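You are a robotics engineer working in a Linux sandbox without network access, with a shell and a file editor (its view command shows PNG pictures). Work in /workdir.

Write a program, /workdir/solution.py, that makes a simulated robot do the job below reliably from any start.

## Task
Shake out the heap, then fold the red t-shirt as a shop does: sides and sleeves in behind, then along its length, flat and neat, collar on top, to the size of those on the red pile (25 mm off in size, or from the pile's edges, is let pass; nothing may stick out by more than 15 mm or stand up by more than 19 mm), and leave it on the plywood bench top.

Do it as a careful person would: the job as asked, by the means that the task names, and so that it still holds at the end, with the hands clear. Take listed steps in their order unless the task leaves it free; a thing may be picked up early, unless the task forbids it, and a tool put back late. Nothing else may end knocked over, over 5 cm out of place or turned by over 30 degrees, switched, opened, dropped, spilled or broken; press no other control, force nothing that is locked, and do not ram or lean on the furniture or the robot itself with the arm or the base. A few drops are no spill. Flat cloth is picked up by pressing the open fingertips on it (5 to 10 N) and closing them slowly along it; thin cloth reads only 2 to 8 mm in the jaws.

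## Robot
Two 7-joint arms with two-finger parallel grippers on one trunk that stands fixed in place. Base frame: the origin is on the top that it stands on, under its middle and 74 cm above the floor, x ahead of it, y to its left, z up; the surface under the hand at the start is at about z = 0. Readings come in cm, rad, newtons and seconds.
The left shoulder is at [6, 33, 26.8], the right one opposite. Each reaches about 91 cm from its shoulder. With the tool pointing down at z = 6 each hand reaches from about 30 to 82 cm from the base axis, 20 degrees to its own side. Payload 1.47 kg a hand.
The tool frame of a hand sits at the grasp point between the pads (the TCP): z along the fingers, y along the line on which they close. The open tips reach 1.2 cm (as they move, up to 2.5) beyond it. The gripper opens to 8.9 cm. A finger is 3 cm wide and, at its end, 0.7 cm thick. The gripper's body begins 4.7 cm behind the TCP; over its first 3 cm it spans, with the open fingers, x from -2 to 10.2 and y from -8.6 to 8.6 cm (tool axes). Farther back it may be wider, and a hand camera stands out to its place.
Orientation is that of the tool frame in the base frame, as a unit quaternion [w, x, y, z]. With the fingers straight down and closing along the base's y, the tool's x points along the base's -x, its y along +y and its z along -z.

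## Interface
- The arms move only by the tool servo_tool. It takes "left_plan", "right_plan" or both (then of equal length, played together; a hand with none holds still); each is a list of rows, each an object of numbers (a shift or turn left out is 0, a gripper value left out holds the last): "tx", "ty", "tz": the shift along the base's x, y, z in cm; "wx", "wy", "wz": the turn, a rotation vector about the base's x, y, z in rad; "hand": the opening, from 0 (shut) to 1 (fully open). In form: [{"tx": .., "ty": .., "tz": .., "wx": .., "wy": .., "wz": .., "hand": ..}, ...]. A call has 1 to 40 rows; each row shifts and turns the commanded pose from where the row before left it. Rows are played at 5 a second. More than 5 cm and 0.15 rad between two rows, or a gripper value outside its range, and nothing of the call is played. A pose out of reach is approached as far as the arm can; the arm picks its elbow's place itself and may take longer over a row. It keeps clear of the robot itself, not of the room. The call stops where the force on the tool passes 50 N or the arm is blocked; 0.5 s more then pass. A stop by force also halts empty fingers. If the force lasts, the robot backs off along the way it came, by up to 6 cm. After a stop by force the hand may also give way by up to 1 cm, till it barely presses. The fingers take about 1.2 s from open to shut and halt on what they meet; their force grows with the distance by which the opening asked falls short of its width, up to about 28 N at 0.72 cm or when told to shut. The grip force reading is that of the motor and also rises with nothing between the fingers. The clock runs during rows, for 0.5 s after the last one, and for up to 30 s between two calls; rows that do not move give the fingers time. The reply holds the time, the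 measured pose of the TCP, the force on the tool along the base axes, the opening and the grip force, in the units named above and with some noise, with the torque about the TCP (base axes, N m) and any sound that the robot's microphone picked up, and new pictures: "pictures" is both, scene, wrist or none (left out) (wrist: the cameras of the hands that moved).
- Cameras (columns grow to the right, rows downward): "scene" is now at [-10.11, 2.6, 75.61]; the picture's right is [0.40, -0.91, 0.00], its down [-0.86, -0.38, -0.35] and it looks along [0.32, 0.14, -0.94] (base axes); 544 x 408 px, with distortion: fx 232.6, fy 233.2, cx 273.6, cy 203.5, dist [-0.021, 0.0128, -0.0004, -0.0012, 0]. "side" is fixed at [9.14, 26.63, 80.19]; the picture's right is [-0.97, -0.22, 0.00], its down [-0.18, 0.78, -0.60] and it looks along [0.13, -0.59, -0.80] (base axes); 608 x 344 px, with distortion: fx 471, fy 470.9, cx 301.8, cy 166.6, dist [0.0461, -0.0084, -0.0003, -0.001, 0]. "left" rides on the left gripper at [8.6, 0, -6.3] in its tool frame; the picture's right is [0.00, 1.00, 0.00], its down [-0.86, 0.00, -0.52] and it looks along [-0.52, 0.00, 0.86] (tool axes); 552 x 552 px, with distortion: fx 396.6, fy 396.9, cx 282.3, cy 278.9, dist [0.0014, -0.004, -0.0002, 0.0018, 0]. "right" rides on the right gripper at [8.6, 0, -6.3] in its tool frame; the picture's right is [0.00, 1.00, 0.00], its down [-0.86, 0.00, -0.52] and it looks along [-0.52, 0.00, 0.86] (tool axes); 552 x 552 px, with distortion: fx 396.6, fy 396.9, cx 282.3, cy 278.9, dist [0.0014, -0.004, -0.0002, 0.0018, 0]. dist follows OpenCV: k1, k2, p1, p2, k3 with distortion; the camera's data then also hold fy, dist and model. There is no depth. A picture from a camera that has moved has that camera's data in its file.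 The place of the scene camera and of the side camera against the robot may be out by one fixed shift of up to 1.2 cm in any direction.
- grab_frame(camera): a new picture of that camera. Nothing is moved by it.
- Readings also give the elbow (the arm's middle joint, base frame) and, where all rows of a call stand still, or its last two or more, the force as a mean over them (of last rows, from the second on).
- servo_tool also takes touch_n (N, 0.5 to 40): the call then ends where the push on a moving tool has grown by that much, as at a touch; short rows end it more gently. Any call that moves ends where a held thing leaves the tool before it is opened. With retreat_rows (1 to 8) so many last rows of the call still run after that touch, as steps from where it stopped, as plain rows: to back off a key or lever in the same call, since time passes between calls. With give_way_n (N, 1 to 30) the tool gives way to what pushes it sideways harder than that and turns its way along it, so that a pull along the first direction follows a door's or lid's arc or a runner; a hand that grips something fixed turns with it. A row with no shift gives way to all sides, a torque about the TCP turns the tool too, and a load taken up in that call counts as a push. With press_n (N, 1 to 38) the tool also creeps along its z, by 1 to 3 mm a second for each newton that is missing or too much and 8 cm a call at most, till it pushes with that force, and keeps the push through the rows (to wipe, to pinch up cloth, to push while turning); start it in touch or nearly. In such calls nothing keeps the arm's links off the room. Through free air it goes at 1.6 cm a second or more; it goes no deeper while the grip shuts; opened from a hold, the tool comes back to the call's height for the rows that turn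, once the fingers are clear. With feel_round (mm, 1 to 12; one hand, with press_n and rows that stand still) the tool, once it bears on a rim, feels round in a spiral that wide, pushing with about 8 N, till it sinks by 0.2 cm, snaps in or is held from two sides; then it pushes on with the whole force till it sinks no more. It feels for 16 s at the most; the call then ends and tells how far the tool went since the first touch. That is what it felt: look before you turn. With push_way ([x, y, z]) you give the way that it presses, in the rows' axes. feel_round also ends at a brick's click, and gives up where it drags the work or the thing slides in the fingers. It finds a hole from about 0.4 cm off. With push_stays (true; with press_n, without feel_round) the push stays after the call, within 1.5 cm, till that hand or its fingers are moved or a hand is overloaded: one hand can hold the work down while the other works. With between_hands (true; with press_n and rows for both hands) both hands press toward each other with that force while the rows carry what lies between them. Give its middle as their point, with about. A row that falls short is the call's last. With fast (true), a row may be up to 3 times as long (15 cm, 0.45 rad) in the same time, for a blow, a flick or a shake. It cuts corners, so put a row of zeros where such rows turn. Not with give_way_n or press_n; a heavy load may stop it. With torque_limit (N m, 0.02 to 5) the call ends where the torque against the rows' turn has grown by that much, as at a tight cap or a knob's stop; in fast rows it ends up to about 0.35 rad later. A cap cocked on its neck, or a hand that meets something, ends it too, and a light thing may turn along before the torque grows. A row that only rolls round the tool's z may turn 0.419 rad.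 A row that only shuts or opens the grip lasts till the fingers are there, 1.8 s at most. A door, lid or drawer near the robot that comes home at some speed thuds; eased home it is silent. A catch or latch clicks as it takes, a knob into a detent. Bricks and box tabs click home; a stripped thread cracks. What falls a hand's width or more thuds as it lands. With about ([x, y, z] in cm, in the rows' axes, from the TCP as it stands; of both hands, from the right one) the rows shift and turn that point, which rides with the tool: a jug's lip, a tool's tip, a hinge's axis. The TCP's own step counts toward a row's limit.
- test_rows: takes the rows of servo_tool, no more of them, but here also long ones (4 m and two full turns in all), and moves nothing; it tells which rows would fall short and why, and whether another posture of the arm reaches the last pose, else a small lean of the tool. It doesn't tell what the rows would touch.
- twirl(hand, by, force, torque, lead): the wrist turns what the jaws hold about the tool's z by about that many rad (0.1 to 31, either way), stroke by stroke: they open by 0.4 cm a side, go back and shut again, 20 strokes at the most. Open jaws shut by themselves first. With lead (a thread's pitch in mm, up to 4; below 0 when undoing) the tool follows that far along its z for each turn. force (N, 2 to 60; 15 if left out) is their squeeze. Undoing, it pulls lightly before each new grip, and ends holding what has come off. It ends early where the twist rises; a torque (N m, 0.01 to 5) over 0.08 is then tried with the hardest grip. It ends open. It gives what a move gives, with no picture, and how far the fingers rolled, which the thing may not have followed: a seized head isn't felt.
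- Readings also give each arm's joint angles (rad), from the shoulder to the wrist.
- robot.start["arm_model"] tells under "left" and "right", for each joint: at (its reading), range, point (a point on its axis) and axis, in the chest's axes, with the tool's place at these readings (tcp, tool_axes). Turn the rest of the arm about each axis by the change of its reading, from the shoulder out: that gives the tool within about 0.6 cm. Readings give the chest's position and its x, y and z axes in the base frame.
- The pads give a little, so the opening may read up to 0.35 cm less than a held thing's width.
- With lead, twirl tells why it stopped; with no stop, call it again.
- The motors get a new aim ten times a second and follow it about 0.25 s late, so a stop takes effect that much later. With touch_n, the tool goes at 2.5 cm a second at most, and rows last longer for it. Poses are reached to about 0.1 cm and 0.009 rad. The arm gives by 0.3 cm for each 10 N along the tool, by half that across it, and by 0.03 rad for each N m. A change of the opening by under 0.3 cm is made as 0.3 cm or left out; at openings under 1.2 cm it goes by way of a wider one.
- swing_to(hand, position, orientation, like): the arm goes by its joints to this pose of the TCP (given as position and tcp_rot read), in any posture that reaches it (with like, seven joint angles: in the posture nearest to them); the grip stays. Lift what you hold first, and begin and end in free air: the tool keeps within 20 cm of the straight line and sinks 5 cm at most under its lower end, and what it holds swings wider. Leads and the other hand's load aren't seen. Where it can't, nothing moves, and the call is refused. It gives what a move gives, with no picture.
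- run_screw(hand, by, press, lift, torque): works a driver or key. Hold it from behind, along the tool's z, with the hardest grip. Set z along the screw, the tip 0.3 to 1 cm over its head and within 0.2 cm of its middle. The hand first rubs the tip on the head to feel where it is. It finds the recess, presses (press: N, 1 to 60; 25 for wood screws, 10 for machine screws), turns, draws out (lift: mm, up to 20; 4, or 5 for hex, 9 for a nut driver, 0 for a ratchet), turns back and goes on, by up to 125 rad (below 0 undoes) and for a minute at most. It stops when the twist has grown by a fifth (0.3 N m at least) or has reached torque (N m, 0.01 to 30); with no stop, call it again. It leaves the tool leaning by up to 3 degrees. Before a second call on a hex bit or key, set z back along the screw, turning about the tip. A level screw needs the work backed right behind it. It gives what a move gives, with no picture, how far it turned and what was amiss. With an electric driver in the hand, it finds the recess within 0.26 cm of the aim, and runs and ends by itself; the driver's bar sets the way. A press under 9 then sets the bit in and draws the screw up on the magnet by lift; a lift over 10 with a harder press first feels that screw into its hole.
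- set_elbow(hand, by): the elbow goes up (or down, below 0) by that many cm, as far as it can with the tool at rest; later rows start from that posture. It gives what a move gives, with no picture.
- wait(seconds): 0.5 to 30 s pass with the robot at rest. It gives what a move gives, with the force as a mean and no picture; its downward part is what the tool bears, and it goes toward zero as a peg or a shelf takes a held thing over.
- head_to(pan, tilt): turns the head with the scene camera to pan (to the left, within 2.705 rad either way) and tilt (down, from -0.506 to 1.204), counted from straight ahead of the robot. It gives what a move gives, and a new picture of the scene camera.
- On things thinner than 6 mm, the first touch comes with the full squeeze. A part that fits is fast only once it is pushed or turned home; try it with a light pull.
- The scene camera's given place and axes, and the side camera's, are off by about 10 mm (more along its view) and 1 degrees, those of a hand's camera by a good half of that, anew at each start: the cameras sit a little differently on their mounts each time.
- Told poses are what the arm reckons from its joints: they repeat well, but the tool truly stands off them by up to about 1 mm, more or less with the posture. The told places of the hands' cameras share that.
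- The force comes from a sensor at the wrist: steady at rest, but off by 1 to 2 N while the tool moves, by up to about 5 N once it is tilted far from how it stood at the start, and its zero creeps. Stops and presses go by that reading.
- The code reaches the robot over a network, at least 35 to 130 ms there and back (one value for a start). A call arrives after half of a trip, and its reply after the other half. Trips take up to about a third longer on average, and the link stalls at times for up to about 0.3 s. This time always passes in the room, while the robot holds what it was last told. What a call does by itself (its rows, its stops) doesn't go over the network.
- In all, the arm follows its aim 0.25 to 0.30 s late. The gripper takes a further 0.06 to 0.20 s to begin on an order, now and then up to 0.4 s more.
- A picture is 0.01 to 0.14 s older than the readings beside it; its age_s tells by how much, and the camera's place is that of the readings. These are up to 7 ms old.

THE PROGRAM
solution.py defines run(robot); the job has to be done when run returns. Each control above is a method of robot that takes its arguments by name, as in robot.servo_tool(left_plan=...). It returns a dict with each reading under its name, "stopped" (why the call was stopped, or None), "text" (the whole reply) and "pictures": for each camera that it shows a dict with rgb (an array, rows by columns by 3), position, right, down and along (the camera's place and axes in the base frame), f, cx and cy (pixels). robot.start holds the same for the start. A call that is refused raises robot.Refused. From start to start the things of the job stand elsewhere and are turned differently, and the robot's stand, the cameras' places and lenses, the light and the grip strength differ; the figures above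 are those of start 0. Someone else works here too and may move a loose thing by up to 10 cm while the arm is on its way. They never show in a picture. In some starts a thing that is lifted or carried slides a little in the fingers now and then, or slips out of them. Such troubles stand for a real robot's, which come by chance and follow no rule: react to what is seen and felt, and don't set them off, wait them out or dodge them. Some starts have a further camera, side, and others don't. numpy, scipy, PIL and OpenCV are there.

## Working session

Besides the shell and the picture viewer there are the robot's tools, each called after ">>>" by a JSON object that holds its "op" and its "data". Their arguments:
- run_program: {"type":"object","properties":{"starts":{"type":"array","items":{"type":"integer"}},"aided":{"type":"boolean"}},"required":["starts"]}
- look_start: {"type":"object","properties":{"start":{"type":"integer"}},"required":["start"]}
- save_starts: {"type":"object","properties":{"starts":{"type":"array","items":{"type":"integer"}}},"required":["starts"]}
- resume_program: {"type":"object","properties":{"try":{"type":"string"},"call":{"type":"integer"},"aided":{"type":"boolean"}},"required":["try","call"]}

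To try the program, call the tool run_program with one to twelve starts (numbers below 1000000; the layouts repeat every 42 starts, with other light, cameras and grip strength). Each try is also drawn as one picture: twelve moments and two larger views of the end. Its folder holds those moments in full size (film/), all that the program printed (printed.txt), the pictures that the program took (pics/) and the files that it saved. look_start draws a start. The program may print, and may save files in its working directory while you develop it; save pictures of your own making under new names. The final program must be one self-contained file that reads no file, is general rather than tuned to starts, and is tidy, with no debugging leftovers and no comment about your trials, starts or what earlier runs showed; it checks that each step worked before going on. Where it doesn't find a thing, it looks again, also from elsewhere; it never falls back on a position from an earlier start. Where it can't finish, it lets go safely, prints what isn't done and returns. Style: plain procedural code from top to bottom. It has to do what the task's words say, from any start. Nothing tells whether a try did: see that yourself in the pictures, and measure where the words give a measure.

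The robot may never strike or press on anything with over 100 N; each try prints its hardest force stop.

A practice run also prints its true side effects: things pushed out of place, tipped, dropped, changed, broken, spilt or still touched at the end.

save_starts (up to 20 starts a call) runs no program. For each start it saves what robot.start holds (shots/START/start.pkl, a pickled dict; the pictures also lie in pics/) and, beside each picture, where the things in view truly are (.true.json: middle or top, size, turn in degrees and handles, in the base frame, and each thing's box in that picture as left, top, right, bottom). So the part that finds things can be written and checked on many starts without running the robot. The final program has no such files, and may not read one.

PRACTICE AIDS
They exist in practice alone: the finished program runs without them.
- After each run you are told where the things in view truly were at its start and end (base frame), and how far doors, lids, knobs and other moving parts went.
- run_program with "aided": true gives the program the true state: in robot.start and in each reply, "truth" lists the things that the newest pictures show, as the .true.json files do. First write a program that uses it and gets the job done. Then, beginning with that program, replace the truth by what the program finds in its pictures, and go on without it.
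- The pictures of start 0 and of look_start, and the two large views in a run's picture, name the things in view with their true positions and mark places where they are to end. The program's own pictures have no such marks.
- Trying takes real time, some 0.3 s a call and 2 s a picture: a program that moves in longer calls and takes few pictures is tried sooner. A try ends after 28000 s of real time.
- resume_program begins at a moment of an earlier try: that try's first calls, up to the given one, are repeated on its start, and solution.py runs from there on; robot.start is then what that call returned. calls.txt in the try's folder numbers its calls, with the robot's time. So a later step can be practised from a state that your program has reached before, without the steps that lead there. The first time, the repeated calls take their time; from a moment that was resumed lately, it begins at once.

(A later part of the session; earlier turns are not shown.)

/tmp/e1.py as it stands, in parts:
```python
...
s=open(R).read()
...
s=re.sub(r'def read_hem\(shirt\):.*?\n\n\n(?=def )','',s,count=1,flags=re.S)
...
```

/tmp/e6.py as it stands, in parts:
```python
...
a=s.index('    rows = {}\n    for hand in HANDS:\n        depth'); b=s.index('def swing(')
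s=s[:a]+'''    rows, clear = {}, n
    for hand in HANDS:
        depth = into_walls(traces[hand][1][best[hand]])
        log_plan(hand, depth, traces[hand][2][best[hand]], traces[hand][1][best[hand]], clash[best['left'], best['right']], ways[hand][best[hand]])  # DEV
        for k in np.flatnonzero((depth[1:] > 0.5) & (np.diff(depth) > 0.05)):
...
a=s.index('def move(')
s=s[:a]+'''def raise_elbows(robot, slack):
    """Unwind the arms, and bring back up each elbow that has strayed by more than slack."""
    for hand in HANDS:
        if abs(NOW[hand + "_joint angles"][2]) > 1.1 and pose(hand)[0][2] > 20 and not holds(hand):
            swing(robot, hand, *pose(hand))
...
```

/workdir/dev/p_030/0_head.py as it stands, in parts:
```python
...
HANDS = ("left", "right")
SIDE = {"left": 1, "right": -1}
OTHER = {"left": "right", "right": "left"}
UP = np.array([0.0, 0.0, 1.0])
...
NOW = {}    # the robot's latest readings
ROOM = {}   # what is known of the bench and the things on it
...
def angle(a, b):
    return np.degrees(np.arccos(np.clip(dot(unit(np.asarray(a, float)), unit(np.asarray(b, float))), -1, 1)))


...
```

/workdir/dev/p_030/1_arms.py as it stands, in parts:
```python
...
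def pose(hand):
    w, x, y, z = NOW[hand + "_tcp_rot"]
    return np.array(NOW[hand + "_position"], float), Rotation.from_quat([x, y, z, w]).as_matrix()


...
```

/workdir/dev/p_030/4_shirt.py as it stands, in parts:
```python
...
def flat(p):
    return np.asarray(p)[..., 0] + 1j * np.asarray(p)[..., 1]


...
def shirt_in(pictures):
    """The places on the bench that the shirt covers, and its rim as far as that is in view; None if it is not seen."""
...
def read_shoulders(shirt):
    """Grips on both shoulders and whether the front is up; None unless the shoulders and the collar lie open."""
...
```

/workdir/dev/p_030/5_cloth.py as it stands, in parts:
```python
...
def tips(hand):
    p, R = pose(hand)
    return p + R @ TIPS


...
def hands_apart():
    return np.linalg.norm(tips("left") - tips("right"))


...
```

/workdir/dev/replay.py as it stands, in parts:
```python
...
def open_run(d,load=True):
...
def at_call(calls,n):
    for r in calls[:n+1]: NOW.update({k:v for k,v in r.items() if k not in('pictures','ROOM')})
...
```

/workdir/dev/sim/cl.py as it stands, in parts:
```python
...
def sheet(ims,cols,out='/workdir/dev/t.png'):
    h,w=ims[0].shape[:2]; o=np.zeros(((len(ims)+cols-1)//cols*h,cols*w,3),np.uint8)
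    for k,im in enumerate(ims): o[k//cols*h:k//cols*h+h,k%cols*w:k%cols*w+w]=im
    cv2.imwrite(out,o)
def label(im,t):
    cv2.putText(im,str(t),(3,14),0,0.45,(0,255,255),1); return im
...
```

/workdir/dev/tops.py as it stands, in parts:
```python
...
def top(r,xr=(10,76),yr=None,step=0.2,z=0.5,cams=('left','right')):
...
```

View /workdir/dev/t.png

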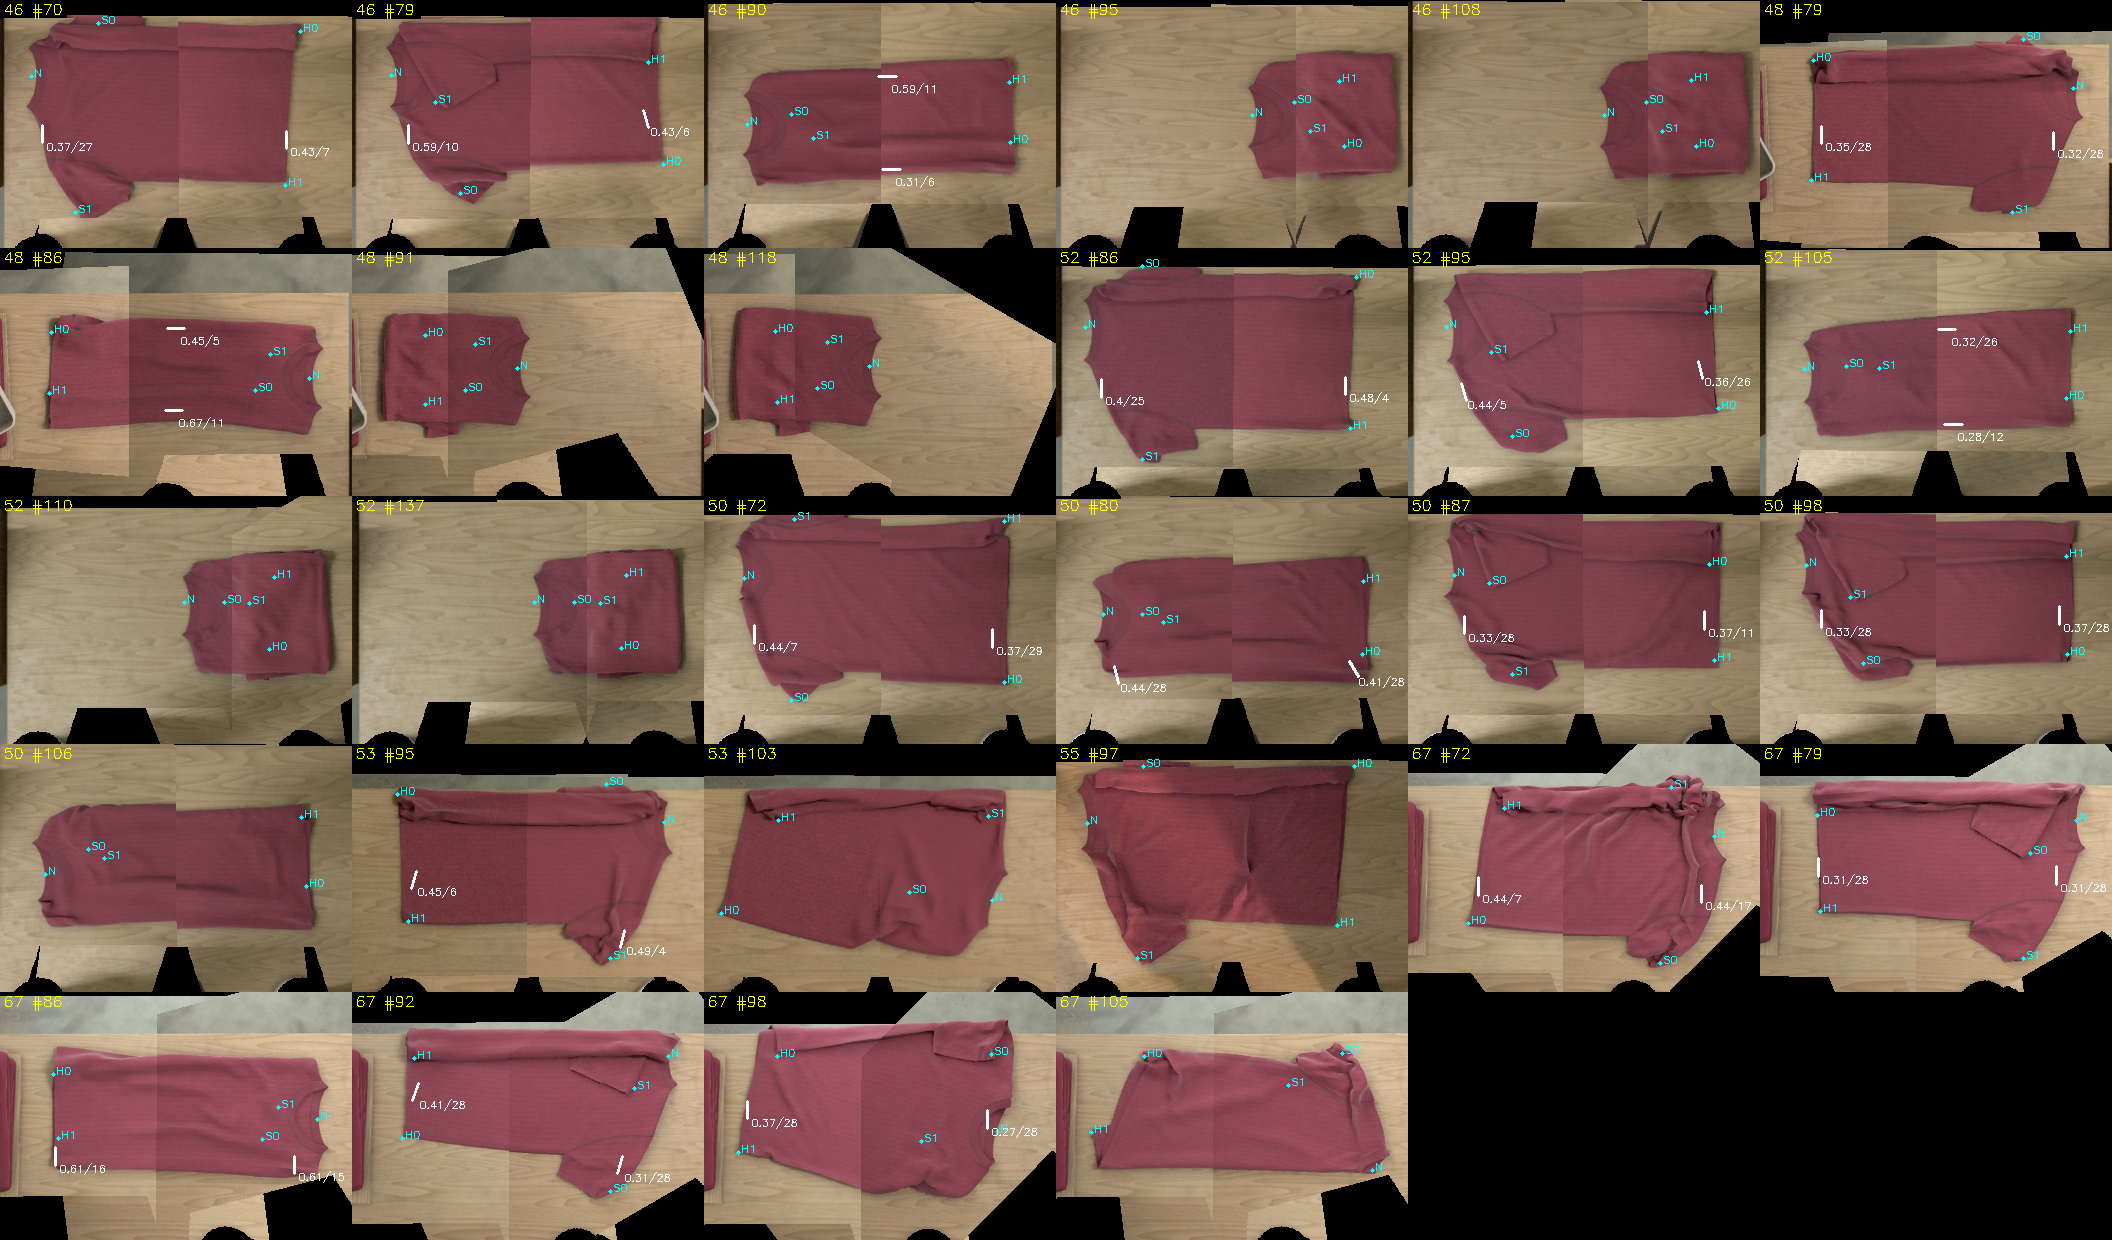

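```bash
cd /workdir; export OPENBLAS_NUM_THREADS=1; cat dev/tops.py | head -50; cat dev/replay.py; cat > dev/yaws.py <<'EOF'
exec(open('/workdir/dev/tops.py').read().split("if __name__")[0])
log=lambda *a:None
def deg(z): return int(round(np.degrees(np.angle(z))))
for d in sorted(sum([glob.glob('/workdir/runs/'+a+'_start*') for a in sys.argv[1].split()],[])):
    calls=open_run(d); s=d.split('/')[-1]
    sign={}; cum={}; pics=None; line=''; 
    for k,r in enumerate(calls):
        tag=r['tag']; a=r['args'] or {}
        if r['pictures'] and ('look_down' in tag or 'look_at<' in tag): pics=k
        for h in HANDS:
            if h in cum and h+'_plan' in a: cum[h]+=np.degrees(sum(w['wz'] for w in a[h+'_plan']))
        if a.get('press_n') and ('pick_up' in tag or 'take_lowest' in tag) and not (calls[k-1]['args'] or {}).get('press_n'):
            h=[h for h in HANDS if h+'_plan' in a][0]
            at_call(calls,pics); ROOM.update(calls[pics]['ROOM'])
            sh=shirt_in([p for c,p in calls[pics]['pictures'].items() if c in HANDS])
            at_call(calls,k); R_=pose(h)[1]; ridge=flat(np.cross(R_[:,1],UP)); 
            inw=sh['places'][abs(sh['places']-flat(tips(h)))<9].mean()-flat(tips(h))
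            sign[h]=np.sign((inw/ridge).real); cum[h]=0
            if 'take_lowest' in tag:
                o=OTHER[h]; L=flat(tips(h)-tips(o)); io=sign[o]*flat(np.cross(pose(o)[1][:,1],UP))
                state=dict(holder=o,a_holder=deg(io/L),a_new=deg(sign[h]*ridge/-L),L=L,h=h); cum[o]=0
        if 'carry<lay<shake_by_ends' in tag:
            at_call(calls,k); o,h=state['holder'],state['h']; L=flat(tips(h)-tips(o)); rot=deg(L/state['L'])
            T=next(c for c in calls[k+1:] if 'look_down' in c['tag'] and c['pictures'])
            at_call(calls,T['n']); ROOM.update(T['ROOM']); sh=shirt_in([p for c,p in T['pictures'].items() if c in HANDS])
            f=read_shoulders(sh) if sh else None
            print(s,T['n'],'holder',o[0],'at pinch',state['a_holder'],state['a_new'],'| final',round(state['a_holder']+cum[o]-rot),round(state['a_new']+cum[h]-rot),'| area',round(sh['area']) if sh else 0,'OK' if f else '')
EOF
python3 dev/yaws.py '029 030'
```

```text
"""python3 dev/tops.py RUN 'start:call,call ...' | start:@tagpart  -> top views"""
exec(open('/workdir/dev/replay.py').read())
def top(r,xr=(10,76),yr=None,step=0.2,z=0.5,cams=('left','right')):
    ps=[p for c,p in r['pictures'].items() if c in cams]
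    c=r['T']['centre'][1] if r['T'] else np.mean([p['position'][1] for p in ps])
    yr=yr or (c+42,c-42)
    pts=grid(np.arange(xr[1],xr[0],-step),np.arange(yr[0],yr[1],-step),z)
    L=np.array([np.dstack([sample(p,p['rgb'][...,k].astype(np.float32),pts) for k in range(3)]) for p in ps])
    d=np.array([np.linalg.norm(pts-np.array(p['position']),axis=-1) for p in ps])+1e3*np.isnan(L[...,0])
    im=np.nan_to_num(np.take_along_axis(L,d.argmin(0)[None,...,None],0)[0]); im=np.ascontiguousarray((255*(im/255)**0.7).astype(np.uint8))
    if r['T']:
        for nm,q in zip(['H0','H1','S1','S0','N'],r['T']['own_corners']+[r['T']['neck']]):
            u=(int((yr[0]-q[1])/step),int((xr[1]-q[0])/step)); cv2.circle(im,u,2,(0,255,255),-1); cv2.putText(im,nm,(u[0]+3,u[1]),0,0.35,(0,255,255),1)
    return im
if __name__=='__main__':
    run_=sys.argv[1]; ims=[]
    for a in sys.argv[2].split():
        s,w=a.split(':'); calls=open_run(f'{run_}_start{s}')
        ns=[r['n'] for r in calls if w[1:] in r['tag'] and ('left' in r['pictures'] or 'right' in r['pictures'])] if w[0]=='@' else [int(x) for x in w.split(',')]
        if w[0]=='@': ns=ns[int(os.environ.get('SKIP',0)):]
        for n in ns:
            r=calls[n]; at_call(calls,n)
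            if os.environ.get('CAM'): ims+=[label(r['pictures'][c]['rgb'],f'{s} #{n} {c} {r["tag"]}') for c in os.environ['CAM'].split(',') if c in r['pictures']]
            else: ims.append(label(top(r,step=float(os.environ.get('STEP',0.2))),f'{s} #{n} {r["tag"]}'))
    sheet(ims,int(os.environ.get('COLS',4)),scale=float(os.environ.get('SC',1)))
"""load pictures of a run as the program sees them: calls = open_run('009_start1'); calls[n]['pictures'][cam]"""
import json,re,ast,cv2,numpy as np,pickle,os,glob,sys
os.makedirs('/tmp/mock',exist_ok=True); _src=open('/workdir/solution.py').read(); os.chdir('/tmp/mock')
exec(_src)
log=print
def open_run(d,load=True):
    d=d if d.startswith('/') else '/workdir/runs/'+d
    calls=[]
    with open(d+'/calls.pkl','rb') as f:
        while True:
            try: calls.append(pickle.load(f))
            except Exception: break
    files={c:sorted(glob.glob(d+f'/pics/*_{c}.png')) for c in ('left','right','scene','side')}
    cur={}
    for r in calls:
        cur=dict(cur,**{k:v for k,v in r.items() if k not in('pictures','ROOM')})
        r['T']=next((t for t in r.get('truth',[]) if t['name']=='red t-shirt'),None)
        for c,p in r['pictures'].items():
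            f=files[c].pop(0) if files[c] else None
            p.update(name=c,readings=cur,file=f,n=r['n'])
            if load and f: p['rgb']=cv2.imread(f)[...,::-1].copy()
    NOW.update(calls[0]); ROOM.clear(); ROOM.update([r['ROOM'] for r in calls if r['ROOM'] is not None][-1])
    return calls
def at_call(calls,n):
    for r in calls[:n+1]: NOW.update({k:v for k,v in r.items() if k not in('pictures','ROOM')})
def sheet(ims,cols,out='/workdir/dev/t.png',scale=1):
    ims=[cv2.resize(i,None,fx=scale,fy=scale,interpolation=cv2.INTER_AREA if scale<1 else cv2.INTER_CUBIC) for i in ims]
    h=max(i.shape[0] for i in ims); w=max(i.shape[1] for i in ims); rows=(len(ims)+cols-1)//cols
    o=np.zeros((rows*h,cols*w,3),np.uint8)
    for k,im in enumerate(ims):
        if im.ndim==2: im=np.dstack([im]*3)
        y=k//cols*h;x=k%cols*w;o[y:y+im.shape[0],x:x+im.shape[1]]=im
    cv2.imwrite(out,o[...,::-1])
def label(im,t,y=14):
    im=np.ascontiguousarray(im); cv2.putText(im,str(t),(3,y),0,0.5,(255,255,0),1); return im
029_start103 39 holder l at pinch 110 -15 | final 193 7 | area 1776 OK
029_start103 69 holder l at pinch 110 -10 | final 185 5 | area 828 
029_start103 81 holder r at pinch 53 -27 | final -8 -10 | area 811 
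029_start107 39 holder l at pinch 69 3 | final 1 4 | area 1695 OK
029_start43 41 holder l at pinch 112 -28 | final 192 7 | area 1383 
029_start43 64 holder r at pinch -101 29 | final -186 -7 | area 1976 OK
029_start49 40 holder l at pinch 102 7 | final 186 12 | area 1217 
029_start49 65 holder r at pinch -106 24 | final -187 -4 | area 2069 OK
029_start51 39 holder l at pinch 89 -1 | final -6 10 | area 1957 OK
029_start54 40 holder l at pinch 118 -12 | final 177 9 | area 2021 
029_start54 40 holder l at pinch 118 -12 | final 186 9 | area 2021 
029_start54 53 holder l at pinch 101 6 | final 186 12 | area 1733 
029_start54 75 holder l at pinch 92 7 | final 0 6 | area 1574 
029_start58 38 holder l at pinch 91 2 | final -6 3 | area 673 
029_start58 49 holder l at pinch 100 -35 | final -6 -2 | area 1632 OK
029_start59 39 holder l at pinch 101 -14 | final 194 7 | area 1721 OK
029_start62 39 holder l at pinch 101 31 | final -5 -11 | area 1672 OK
029_start72 40 holder l at pinch 90 10 | final -3 4 | area 1743 
029_start72 53 holder l at pinch 116 6 | final 195 8 | area 1983 OK
029_start75 40 holder l at pinch 110 -5 | final 187 3 | area 2021 OK
029_start75 89 holder l at pinch 109 14 | final 194 7 | area 1993 OK
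029_start79 37 holder l at pinch 90 -30 | final -2 -2 | area 1581 OK
029_start79 71 holder l at pinch 79 4 | final 7 3 | area 1779 OK
030_start101 39 holder l at pinch 74 -6 | final 4 7 | area 655 
030_start101 54 holder r at pinch 91 -8 | final 181 -7 | area 711 
030_start101 69 holder r at pinch -79 -14 | final -3 -7 | area 1346 
030_start101 87 holder r at pinch -86 10 | final 2 -3 | area 1768 
030_start42 44 holder l at pinch 118 -37 | final 194 7 | area 1860 
030_start42 60 holder l at pinch 96 -20 | final -5 7 | area 1697 
030_start42 75 holder l at pinch 104 -6 | final 188 11 | area 1625 
030_start42 89 holder l at pinch 103 -7 | final 185 7 | area 1635 
030_start44 39 holder l at pinch 105 -5 | final -3 11 | area 563 
030_start44 54 holder l at pinch 120 -20 | final 166 11 | area 593 
030_start44 54 holder l at pinch 120 -20 | final 190 11 | area 593 
030_start44 67 holder l at pinch 110 0 | final 6 8 | area 808 
030_start45 53 holder l at pinch 122 -18 | final 191 4 | area 1632 
030_start45 67 holder l at pinch 117 -8 | final 192 4 | area 1736 
030_start45 82 holder l at pinch 122 -32 | final 184 4 | area 1744 
030_start45 101 holder l at pinch 116 -25 | final 186 4 | area 1850 
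030_start45 101 holder l at pinch 116 -25 | final 193 4 | area 1850 
030_start46 42 holder l at pinch 106 -3 | final 189 4 | area 1661 
030_start46 55 holder r at pinch -112 28 | final -185 -6 | area 2049 OK
030_start48 38 holder l at pinch 100 -41 | final 2 -3 | area 909 
030_start48 51 holder r at pinch 22 -39 | final 1 12 | area 941 
030_start48 65 holder r at pinch -129 2 | final -180 2 | area 1788 OK
030_start50 41 holder l at pinch 102 6 | final 193 4 | area 1644 
030_start50 56 holder l at pinch 116 6 | final 192 4 | area 2078 OK
030_start52 41 holder l at pinch 86 16 | final -4 -15 | area 1506 
030_start52 55 holder r at pinch -104 6 | final -186 -7 | area 1759 
030_start52 70 holder l at pinch 111 -43 | final 192 4 | area 2072 OK
030_start53 40 holder l at pinch 109 -11 | final 192 6 | area 860 
030_start53 53 holder r at pinch 54 -2 | final -4 -3 | area 1445 
030_start53 67 holder r at pinch -113 11 | final -191 -7 | area 2033 
030_start53 80 holder r at pinch -104 21 | final -192 -11 | area 1517 OK
030_start55 43 holder l at pinch 107 -23 | final 186 4 | area 1904 OK
030_start55 66 holder r at pinch -85 35 | final -3 -8 | area 1255 
030_start55 81 holder r at pinch -109 -15 | final -193 -3 | area 1783 OK
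030_start56 43 holder l at pinch 103 -27 | final 192 3 | area 1935 OK
030_start56 87 holder r at pinch -103 27 | final -184 -2 | area 1929 
030_start67 38 holder l at pinch 98 -6 | final -7 -1 | area 1830 OK
030_start67 57 holder r at pinch -123 17 | final -181 0 | area 1757 OK
```

```bash
cd /workdir; export OPENBLAS_NUM_THREADS=1; cat > dev/trl.py <<'EOF'
"""trailing ends while the holder has a hem corner"""
exec(open('/workdir/dev/tops.py').read().split("if __name__")[0])
ims=[]; step=0.2
for d in sorted(sum([glob.glob('/workdir/runs/'+a+'_start*') for a in sys.argv[1].split()],[])):
    calls=open_run(d); s=d.split('/')[-1]
    for k,r in enumerate(calls[:-1]):
        if not('look_at<take_trailing<take_lowest' in r['tag'] and r['pictures'] and r['T']): continue
        at_call(calls,k); ROOM.update(r['ROOM'])
        q=next((q for q in calls[k+1:k+6] if (q['args'] or {}).get('press_n')),None)
        if not q: continue
        h=[h for h in HANDS if h+'_plan' in q['args']][0]
        C_=np.array(r['T']['own_corners']); dist=np.linalg.norm(C_-tips(OTHER[h]),axis=1)
        if dist[:2].min()>9: continue
        at_call(calls,q['n']); z0=flat(tips(h)); dS=abs(flat(C_[2:])-z0).min()
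        if (dS>6)!=(sys.argv[2]=='bad'): continue
        at_call(calls,k); sg=SIDE[OTHER[h]]; x0,y0=z0.real+30,z0.imag+20+8*sg
        im=top(r,step=step,yr=(y0,y0-40),xr=(x0-42,x0),cams=(h,))
        px=lambda z:(int((y0-z.imag)/step),int((x0-z.real)/step))
        at_call(calls,q['n']); z,j=flat(tips(h)),flat(pose(h)[1][:,1]); cv2.line(im,px(z-2.2*j),px(z+2.2*j),(255,255,255),2)
        ims.append(label(im,f'{s[1:3]}/{s[9:]} #{k} {dS:.0f}'))
sheet(ims,int(os.environ.get('COLS',8)),scale=1.25)
EOF
python3 dev/trl.py '029 030' bad; cp dev/t.png dev/t1.png; python3 dev/trl.py '029 030' good
```

```text
(no output)
```

View /workdir/dev/t1.png

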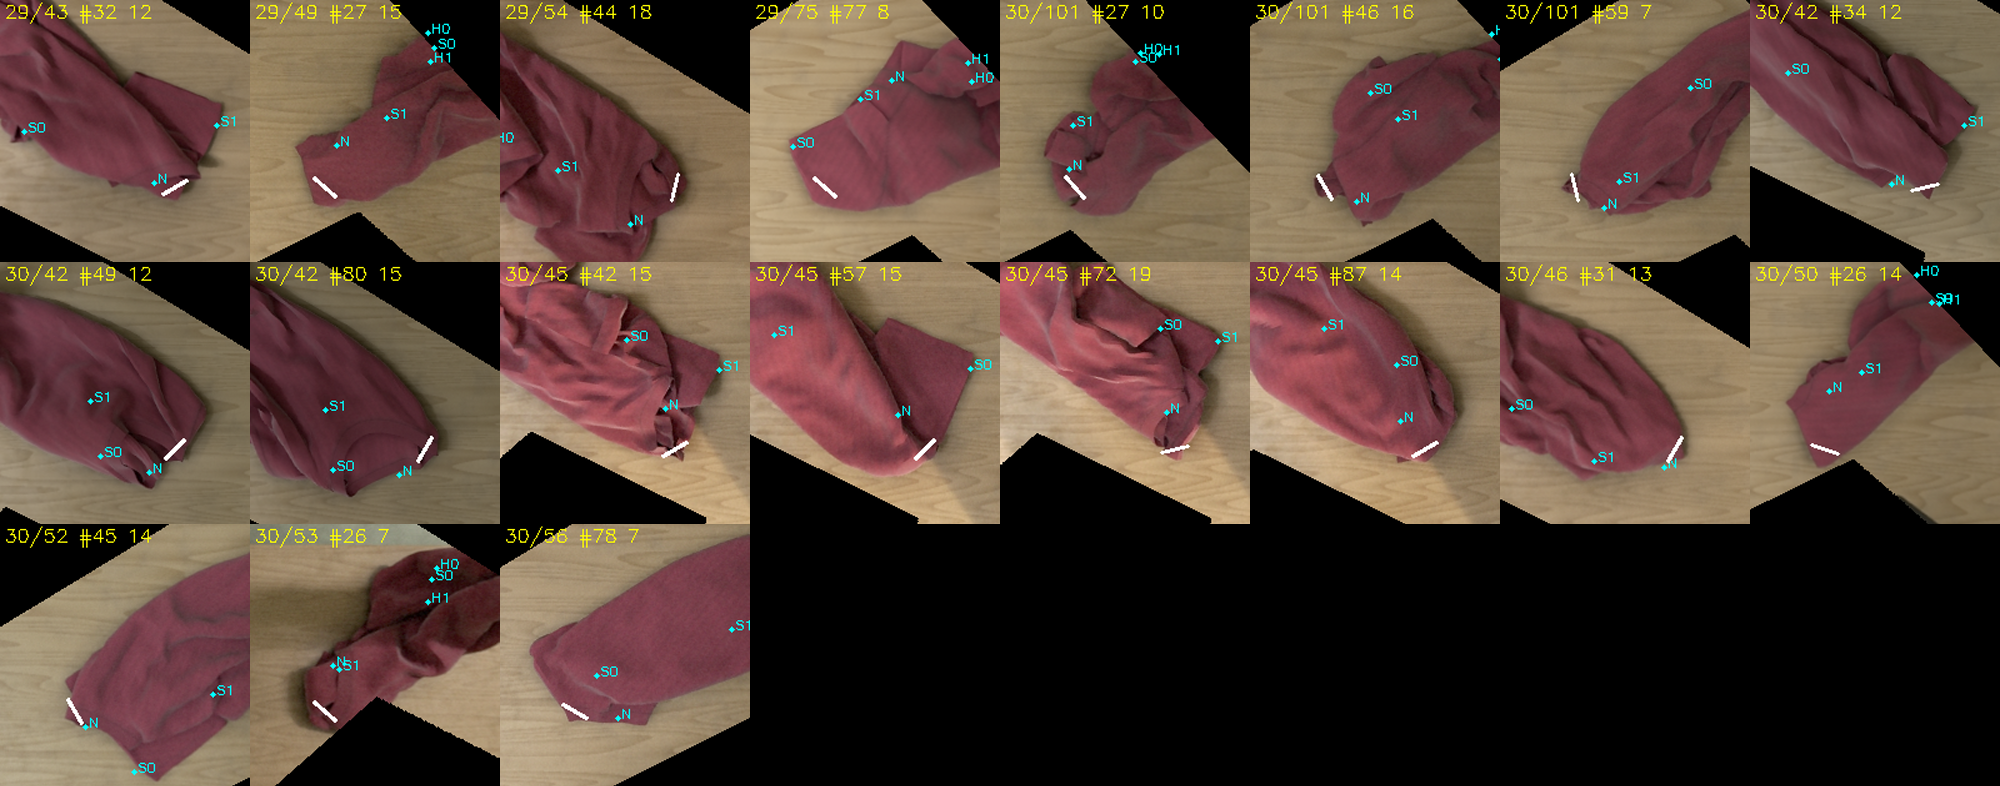

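View /workdir/dev/t.png

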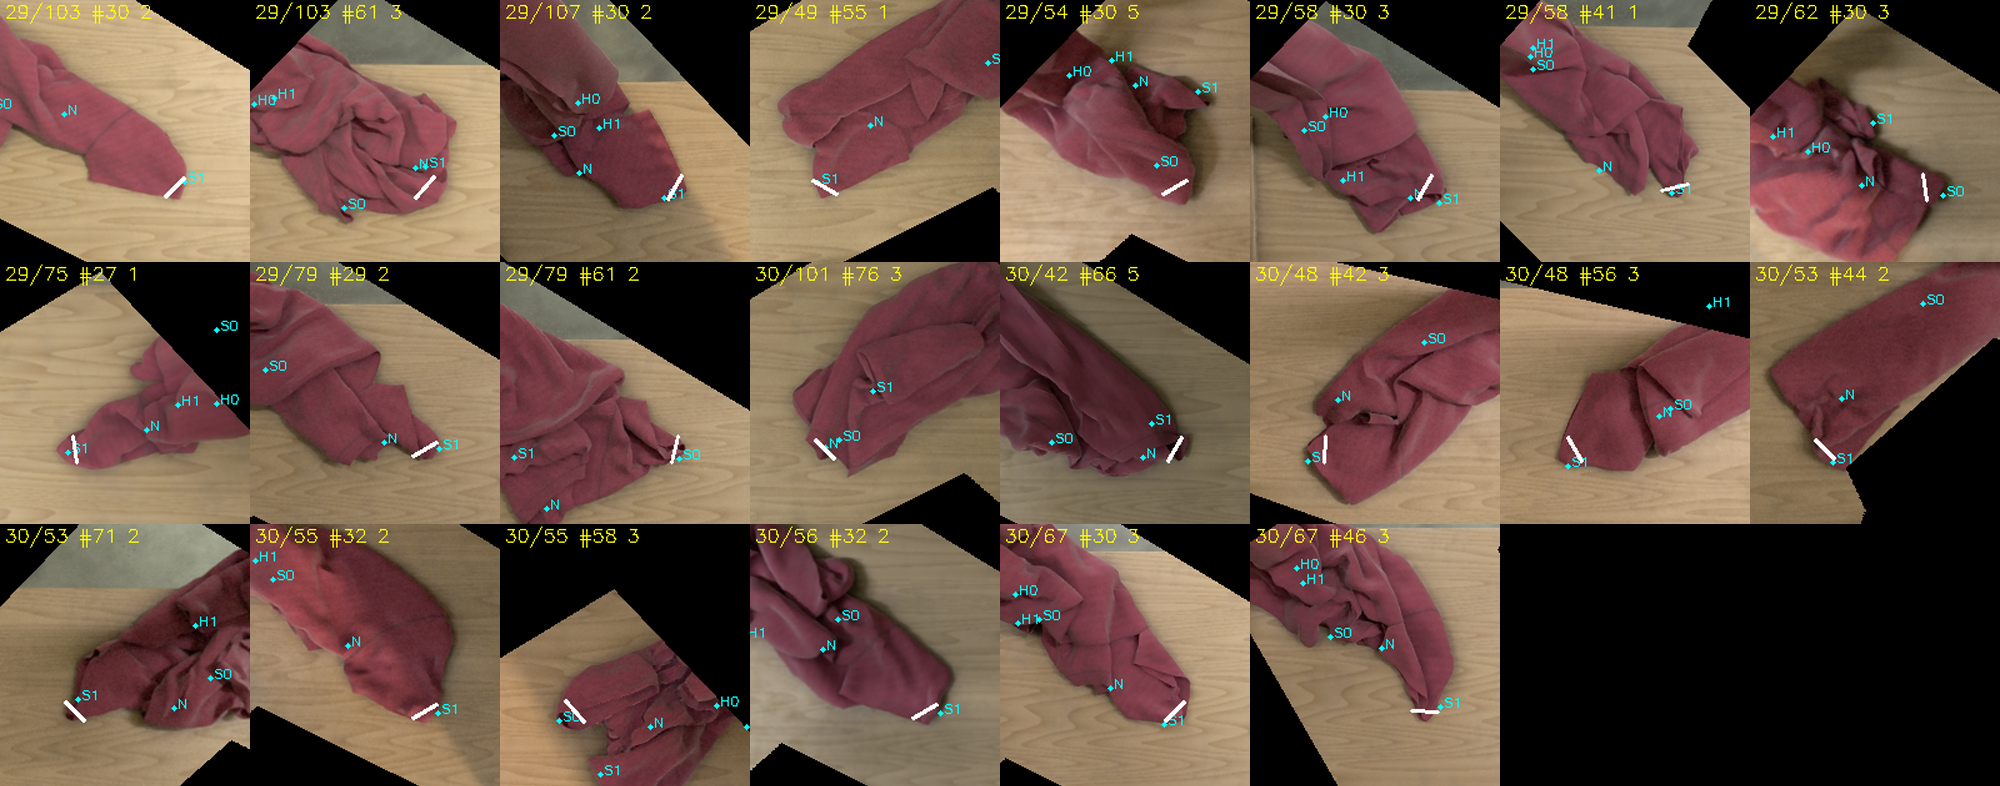

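```bash
cd /workdir; export OPENBLAS_NUM_THREADS=1; cat > dev/hang.py <<'EOF'
exec(open('/workdir/dev/tops.py').read().split("if __name__")[0])
ims=[]
for s in sys.argv[2].split():
    calls=open_run(f'{sys.argv[1]}_start{s}')
    for k,r in enumerate(calls):
        if re.search(os.environ.get('TAG','carry<shake<shake_by_ends'),r['tag']) and 'scene' in r['pictures']:
            ims.append(label(r['pictures']['scene']['rgb'][40:330,70:470],f'{s} #{k}'))
sheet(ims,int(os.environ.get('COLS',5)))
EOF
python3 dev/hang.py 030 '44 48 53 101 46 55 52'
```

```text
(no output)
```

View /workdir/dev/t.png

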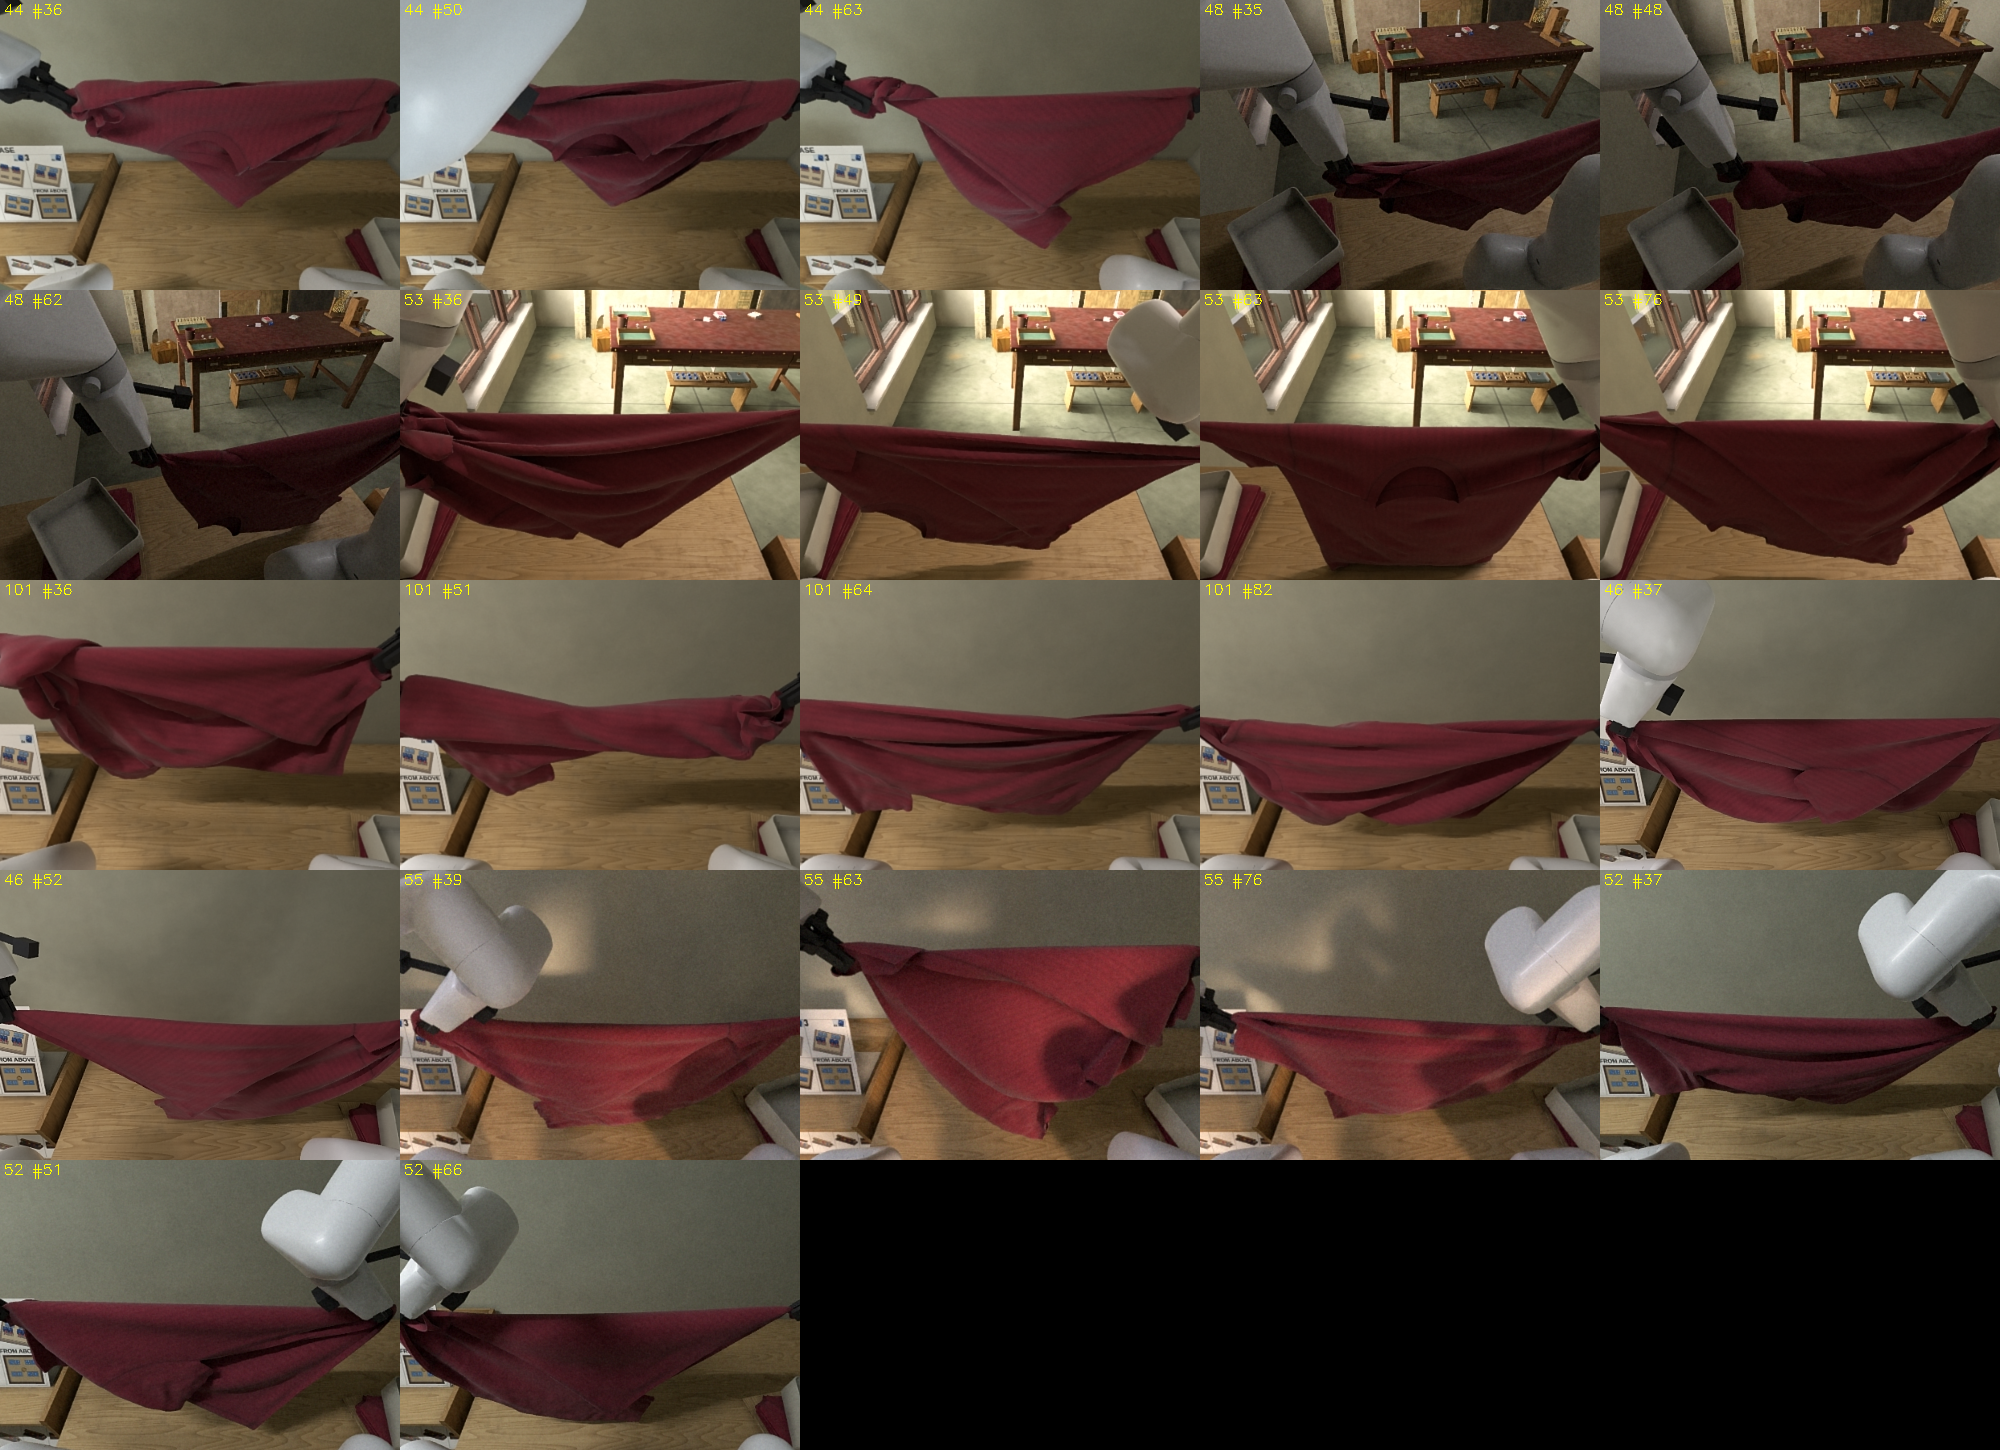

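```bash
cd /workdir; export OPENBLAS_NUM_THREADS=1; cat > dev/lens.py <<'EOF'
exec(open('/workdir/dev/tops.py').read().split("if __name__")[0])
log=lambda *a:None
out=[]
for d in sorted(sum([glob.glob('/workdir/runs/'+a+'_start*') for a in sys.argv[1].split()],[])):
    calls=open_run(d); s=d.split('/')[-1]; first=True; L=[]
    for k,r in enumerate(calls):
        tag=r['tag']
        if 'draw_taut' in tag and 'shake_by_ends' in tag and 'rows' in tag: at_call(calls,k); L.append((round(hands_apart(),1),round(NOW['right_wrist_force'][1]-NOW['left_wrist_force'][1],1)/2))
        if 'pick_up' in tag: picks=0
        if 'take_trailing<take_lowest' in tag and (r['args'] or {}).get('press_n'): new=[h for h in HANDS if h+'_plan' in r['args']][0]
        if 'carry<lay<shake_by_ends' in tag and 'rows' in tag:
            at_call(calls,k); w=[NOW[h+'_grip_width'] for h in (OTHER[new],new)]
            C_=np.array(r['T']['own_corners']+[r['T']['neck']]) if r['T'] else None
            g=[] 
            if C_ is not None:
              for h in (OTHER[new],new):
                dd=np.linalg.norm(C_-tips(h),axis=1); g.append(['H','H','S','S','N'][dd.argmin()]+str(round(dd.min())))
            T=next(c for c in calls[k+1:] if 'look_down' in c['tag'] and c['pictures'])
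            at_call(calls,T['n']); ROOM.update(T['ROOM']); sh=shirt_in([p for c,p in T['pictures'].items() if c in HANDS])
            f=read_shoulders(sh) if sh else None
            out.append((L[-1][0],s[1:3]+'/'+s[9:],T['n'],L[-2:],w,g,round(sh['area']) if sh else 0,'OK' if f else ''))
for o in sorted(out): print(*o[1:])
EOF
python3 dev/lens.py '029 030'
```

```text
30/44 54 [(np.float64(52.0), 2.2), (np.float64(53.0), 4.4)] [0.83, 0.77] ['S2', 'H2'] 593 
30/44 39 [(np.float64(53.0), 1.65), (np.float64(54.7), 4.15)] [0.48, 0.65] ['S4', 'S3'] 563 
30/55 66 [(np.float64(53.3), 2.2), (np.float64(55.5), 4.9)] [0.43, 0.47] ['H3', 'S2'] 1255 
29/54 40 [(np.float64(54.0), 1.85), (np.float64(55.9), 5.25)] [0.29, 0.52] ['H3', 'S4'] 2021 
30/101 39 [(np.float64(55.7), 1.95), (np.float64(58.5), 4.65)] [0.52, 0.43] ['N2', 'H5'] 655 
30/44 67 [(np.float64(54.7), 1.4), (np.float64(59.3), 4.85)] [0.53, 0.65] ['S2', 'H3'] 808 
29/103 81 [(np.float64(60.2), 2.85), (np.float64(62.0), 4.6)] [0.51, 0.39] ['N4', 'H6'] 811 
29/72 40 [(np.float64(61.6), 2.3), (np.float64(64.5), 4.55)] [0.44, 0.44] ['H5', 'S4'] 1743 
29/103 69 [(np.float64(61.5), 2.8), (np.float64(64.7), 5.15)] [0.48, 0.45] ['H3', 'N3'] 828 
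30/101 54 [(np.float64(63.8), 2.1), (np.float64(66.0), 5.05)] [0.32, 0.32] ['H3', 'N5'] 711 
29/49 40 [(np.float64(64.7), 2.6), (np.float64(67.1), 5.05)] [0.41, 0.41] ['N3', 'H1'] 1217 
29/51 39 [(np.float64(64.3), 2.45), (np.float64(67.3), 5.7)] [0.4, 0.53] ['H5', 'S2'] 1957 OK
29/62 39 [(np.float64(66.1), 2.35), (np.float64(69.7), 4.3)] [0.43, 0.53] ['H6', 'S2'] 1672 OK
30/53 40 [(np.float64(65.7), 1.85), (np.float64(70.1), 4.4)] [0.63, 0.38] ['N4', 'H4'] 860 
30/101 69 [(np.float64(69.1), 2.3), (np.float64(70.2), 5.85)] [0.35, 0.49] ['H3', 'N4'] 1346 
29/58 38 [(np.float64(66.3), 1.45), (np.float64(70.8), 4.05)] [0.34, 0.57] ['H2', 'N2'] 673 
30/53 67 [(np.float64(69.6), 2.4), (np.float64(71.5), 5.35)] [0.35, 0.35] ['S1', 'S1'] 2033 
30/42 75 [(np.float64(69.6), 2.1), (np.float64(72.2), 5.05)] [0.32, 0.32] ['H1', 'N6'] 1625 
30/45 53 [(np.float64(70.4), 2.2), (np.float64(72.8), 4.85)] [0.28, 0.32] ['H1', 'N6'] 1632 
30/42 89 [(np.float64(70.2), 2.05), (np.float64(73.1), 5.35)] [0.28, 0.45] ['H3', 'N3'] 1635 
30/52 41 [(np.float64(70.3), 2.1), (np.float64(73.1), 4.25)] [0.48, 0.44] ['N5', 'H3'] 1506 
30/53 80 [(np.float64(69.5), 2.1), (np.float64(73.3), 5.7)] [0.56, 0.32] ['H2', 'S2'] 1517 OK
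30/45 82 [(np.float64(70.8), 1.85), (np.float64(73.4), 5.15)] [0.28, 0.44] ['H2', 'N6'] 1744 
29/43 41 [(np.float64(69.6), 1.7), (np.float64(73.5), 4.2)] [0.29, 0.61] ['H2', 'S2'] 1383 
30/55 81 [(np.float64(71.0), 1.45), (np.float64(73.8), 3.5)] [0.36, 0.43] ['S0', 'H2'] 1783 OK
30/52 55 [(np.float64(71.3), 2.55), (np.float64(74.0), 5.05)] [0.28, 0.4] ['H2', 'N1'] 1759 
30/46 42 [(np.float64(71.7), 2.35), (np.float64(74.1), 4.6)] [0.28, 0.37] ['H5', 'N1'] 1661 
30/50 41 [(np.float64(71.6), 2.4), (np.float64(74.5), 5.65)] [0.48, 0.33] ['N5', 'H2'] 1644 
30/42 44 [(np.float64(72.2), 2.3), (np.float64(74.9), 4.7)] [0.28, 0.35] ['H1', 'N5'] 1860 
29/54 53 [(np.float64(71.9), 1.75), (np.float64(75.0), 4.5)] [0.29, 0.44] ['H1', 'N6'] 1733 
30/45 67 [(np.float64(70.9), 1.65), (np.float64(75.2), 4.45)] [0.28, 0.28] ['H2', 'S3'] 1736 
30/45 101 [(np.float64(71.9), 2.5), (np.float64(75.5), 5.5)] [0.32, 0.32] ['H2', 'N8'] 1850 
30/56 43 [(np.float64(71.9), 2.55), (np.float64(75.6), 5.3)] [0.36, 0.31] ['H3', 'S2'] 1935 OK
29/59 39 [(np.float64(73.7), 1.9), (np.float64(76.3), 5.25)] [0.36, 0.4] ['S1', 'H2'] 1721 OK
29/72 53 [(np.float64(73.1), 2.35), (np.float64(76.6), 6.0)] [0.32, 0.52] ['S2', 'H3'] 1983 OK
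30/48 38 [(np.float64(73.6), 2.75), (np.float64(76.9), 5.05)] [0.61, 0.24] ['S5', 'H1'] 909 
29/75 89 [(np.float64(72.9), 1.95), (np.float64(77.3), 3.9)] [0.4, 0.4] ['S4', 'H0'] 1993 OK
30/48 65 [(np.float64(72.1), 2.95), (np.float64(77.6), 5.05)] [0.35, 0.35] ['H2', 'S2'] 1788 OK
30/42 60 [(np.float64(75.0), 2.15), (np.float64(77.7), 5.3)] [0.32, 0.24] ['H2', 'N4'] 1697 
30/55 43 [(np.float64(73.9), 2.15), (np.float64(77.8), 6.25)] [0.32, 0.36] ['H1', 'S1'] 1904 OK
29/43 64 [(np.float64(74.8), 2.15), (np.float64(77.9), 5.05)] [0.36, 0.32] ['S0', 'H1'] 1976 OK
29/54 75 [(np.float64(74.6), 2.55), (np.float64(77.9), 5.05)] [0.36, 0.52] ['N9', 'H2'] 1574 
29/103 39 [(np.float64(75.1), 2.8), (np.float64(78.2), 5.4)] [0.39, 0.36] ['H2', 'S1'] 1776 OK
30/56 87 [(np.float64(75.0), 2.25), (np.float64(78.9), 4.4)] [0.29, 0.31] ['H2', 'N5'] 1929 
30/101 87 [(np.float64(76.7), 2.1), (np.float64(79.6), 4.85)] [0.41, 0.23] ['H2', 'N1'] 1768 
30/52 70 [(np.float64(75.0), 2.0), (np.float64(79.7), 4.8)] [0.36, 0.32] ['S1', 'H1'] 2072 OK
30/67 57 [(np.float64(73.5), 1.85), (np.float64(79.8), 4.45)] [0.27, 0.41] ['S1', 'H4'] 1757 OK
30/50 56 [(np.float64(75.4), 2.1), (np.float64(79.9), 5.4)] [0.37, 0.3] ['S1', 'H2'] 2078 OK
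30/46 55 [(np.float64(76.1), 2.4), (np.float64(80.3), 4.45)] [0.4, 0.31] ['S0', 'H2'] 2049 OK
30/48 51 [(np.float64(76.4), 2.9), (np.float64(80.9), 4.85)] [0.29, 0.51] ['H2', 'S3'] 941 
29/79 37 [(np.float64(77.1), 2.15), (np.float64(81.1), 4.6)] [0.47, 0.53] ['H4', 'S1'] 1581 OK
29/49 65 [(np.float64(77.2), 2.25), (np.float64(81.2), 5.05)] [0.32, 0.36] ['H1', 'S0'] 2069 OK
30/53 53 [(np.float64(78.6), 2.65), (np.float64(81.3), 7.1)] [0.45, 0.53] ['H5', 'S2'] 1445 
29/75 40 [(np.float64(77.6), 2.05), (np.float64(81.4), 4.95)] [0.32, 0.36] ['S1', 'H2'] 2021 OK
29/107 39 [(np.float64(78.2), 2.25), (np.float64(81.8), 4.3)] [0.48, 0.29] ['H3', 'S2'] 1695 OK
29/79 71 [(np.float64(79.5), 2.7), (np.float64(81.9), 3.6)] [0.31, 0.47] ['H2', 'S1'] 1779 OK
29/58 49 [(np.float64(77.1), 1.85), (np.float64(82.0), 3.65)] [0.42, 0.3] ['H1', 'S0'] 1632 OK
30/67 38 [(np.float64(79.3), 2.3), (np.float64(82.0), 2.85)] [0.48, 0.31] ['H1', 'S2'] 1830 OK
```

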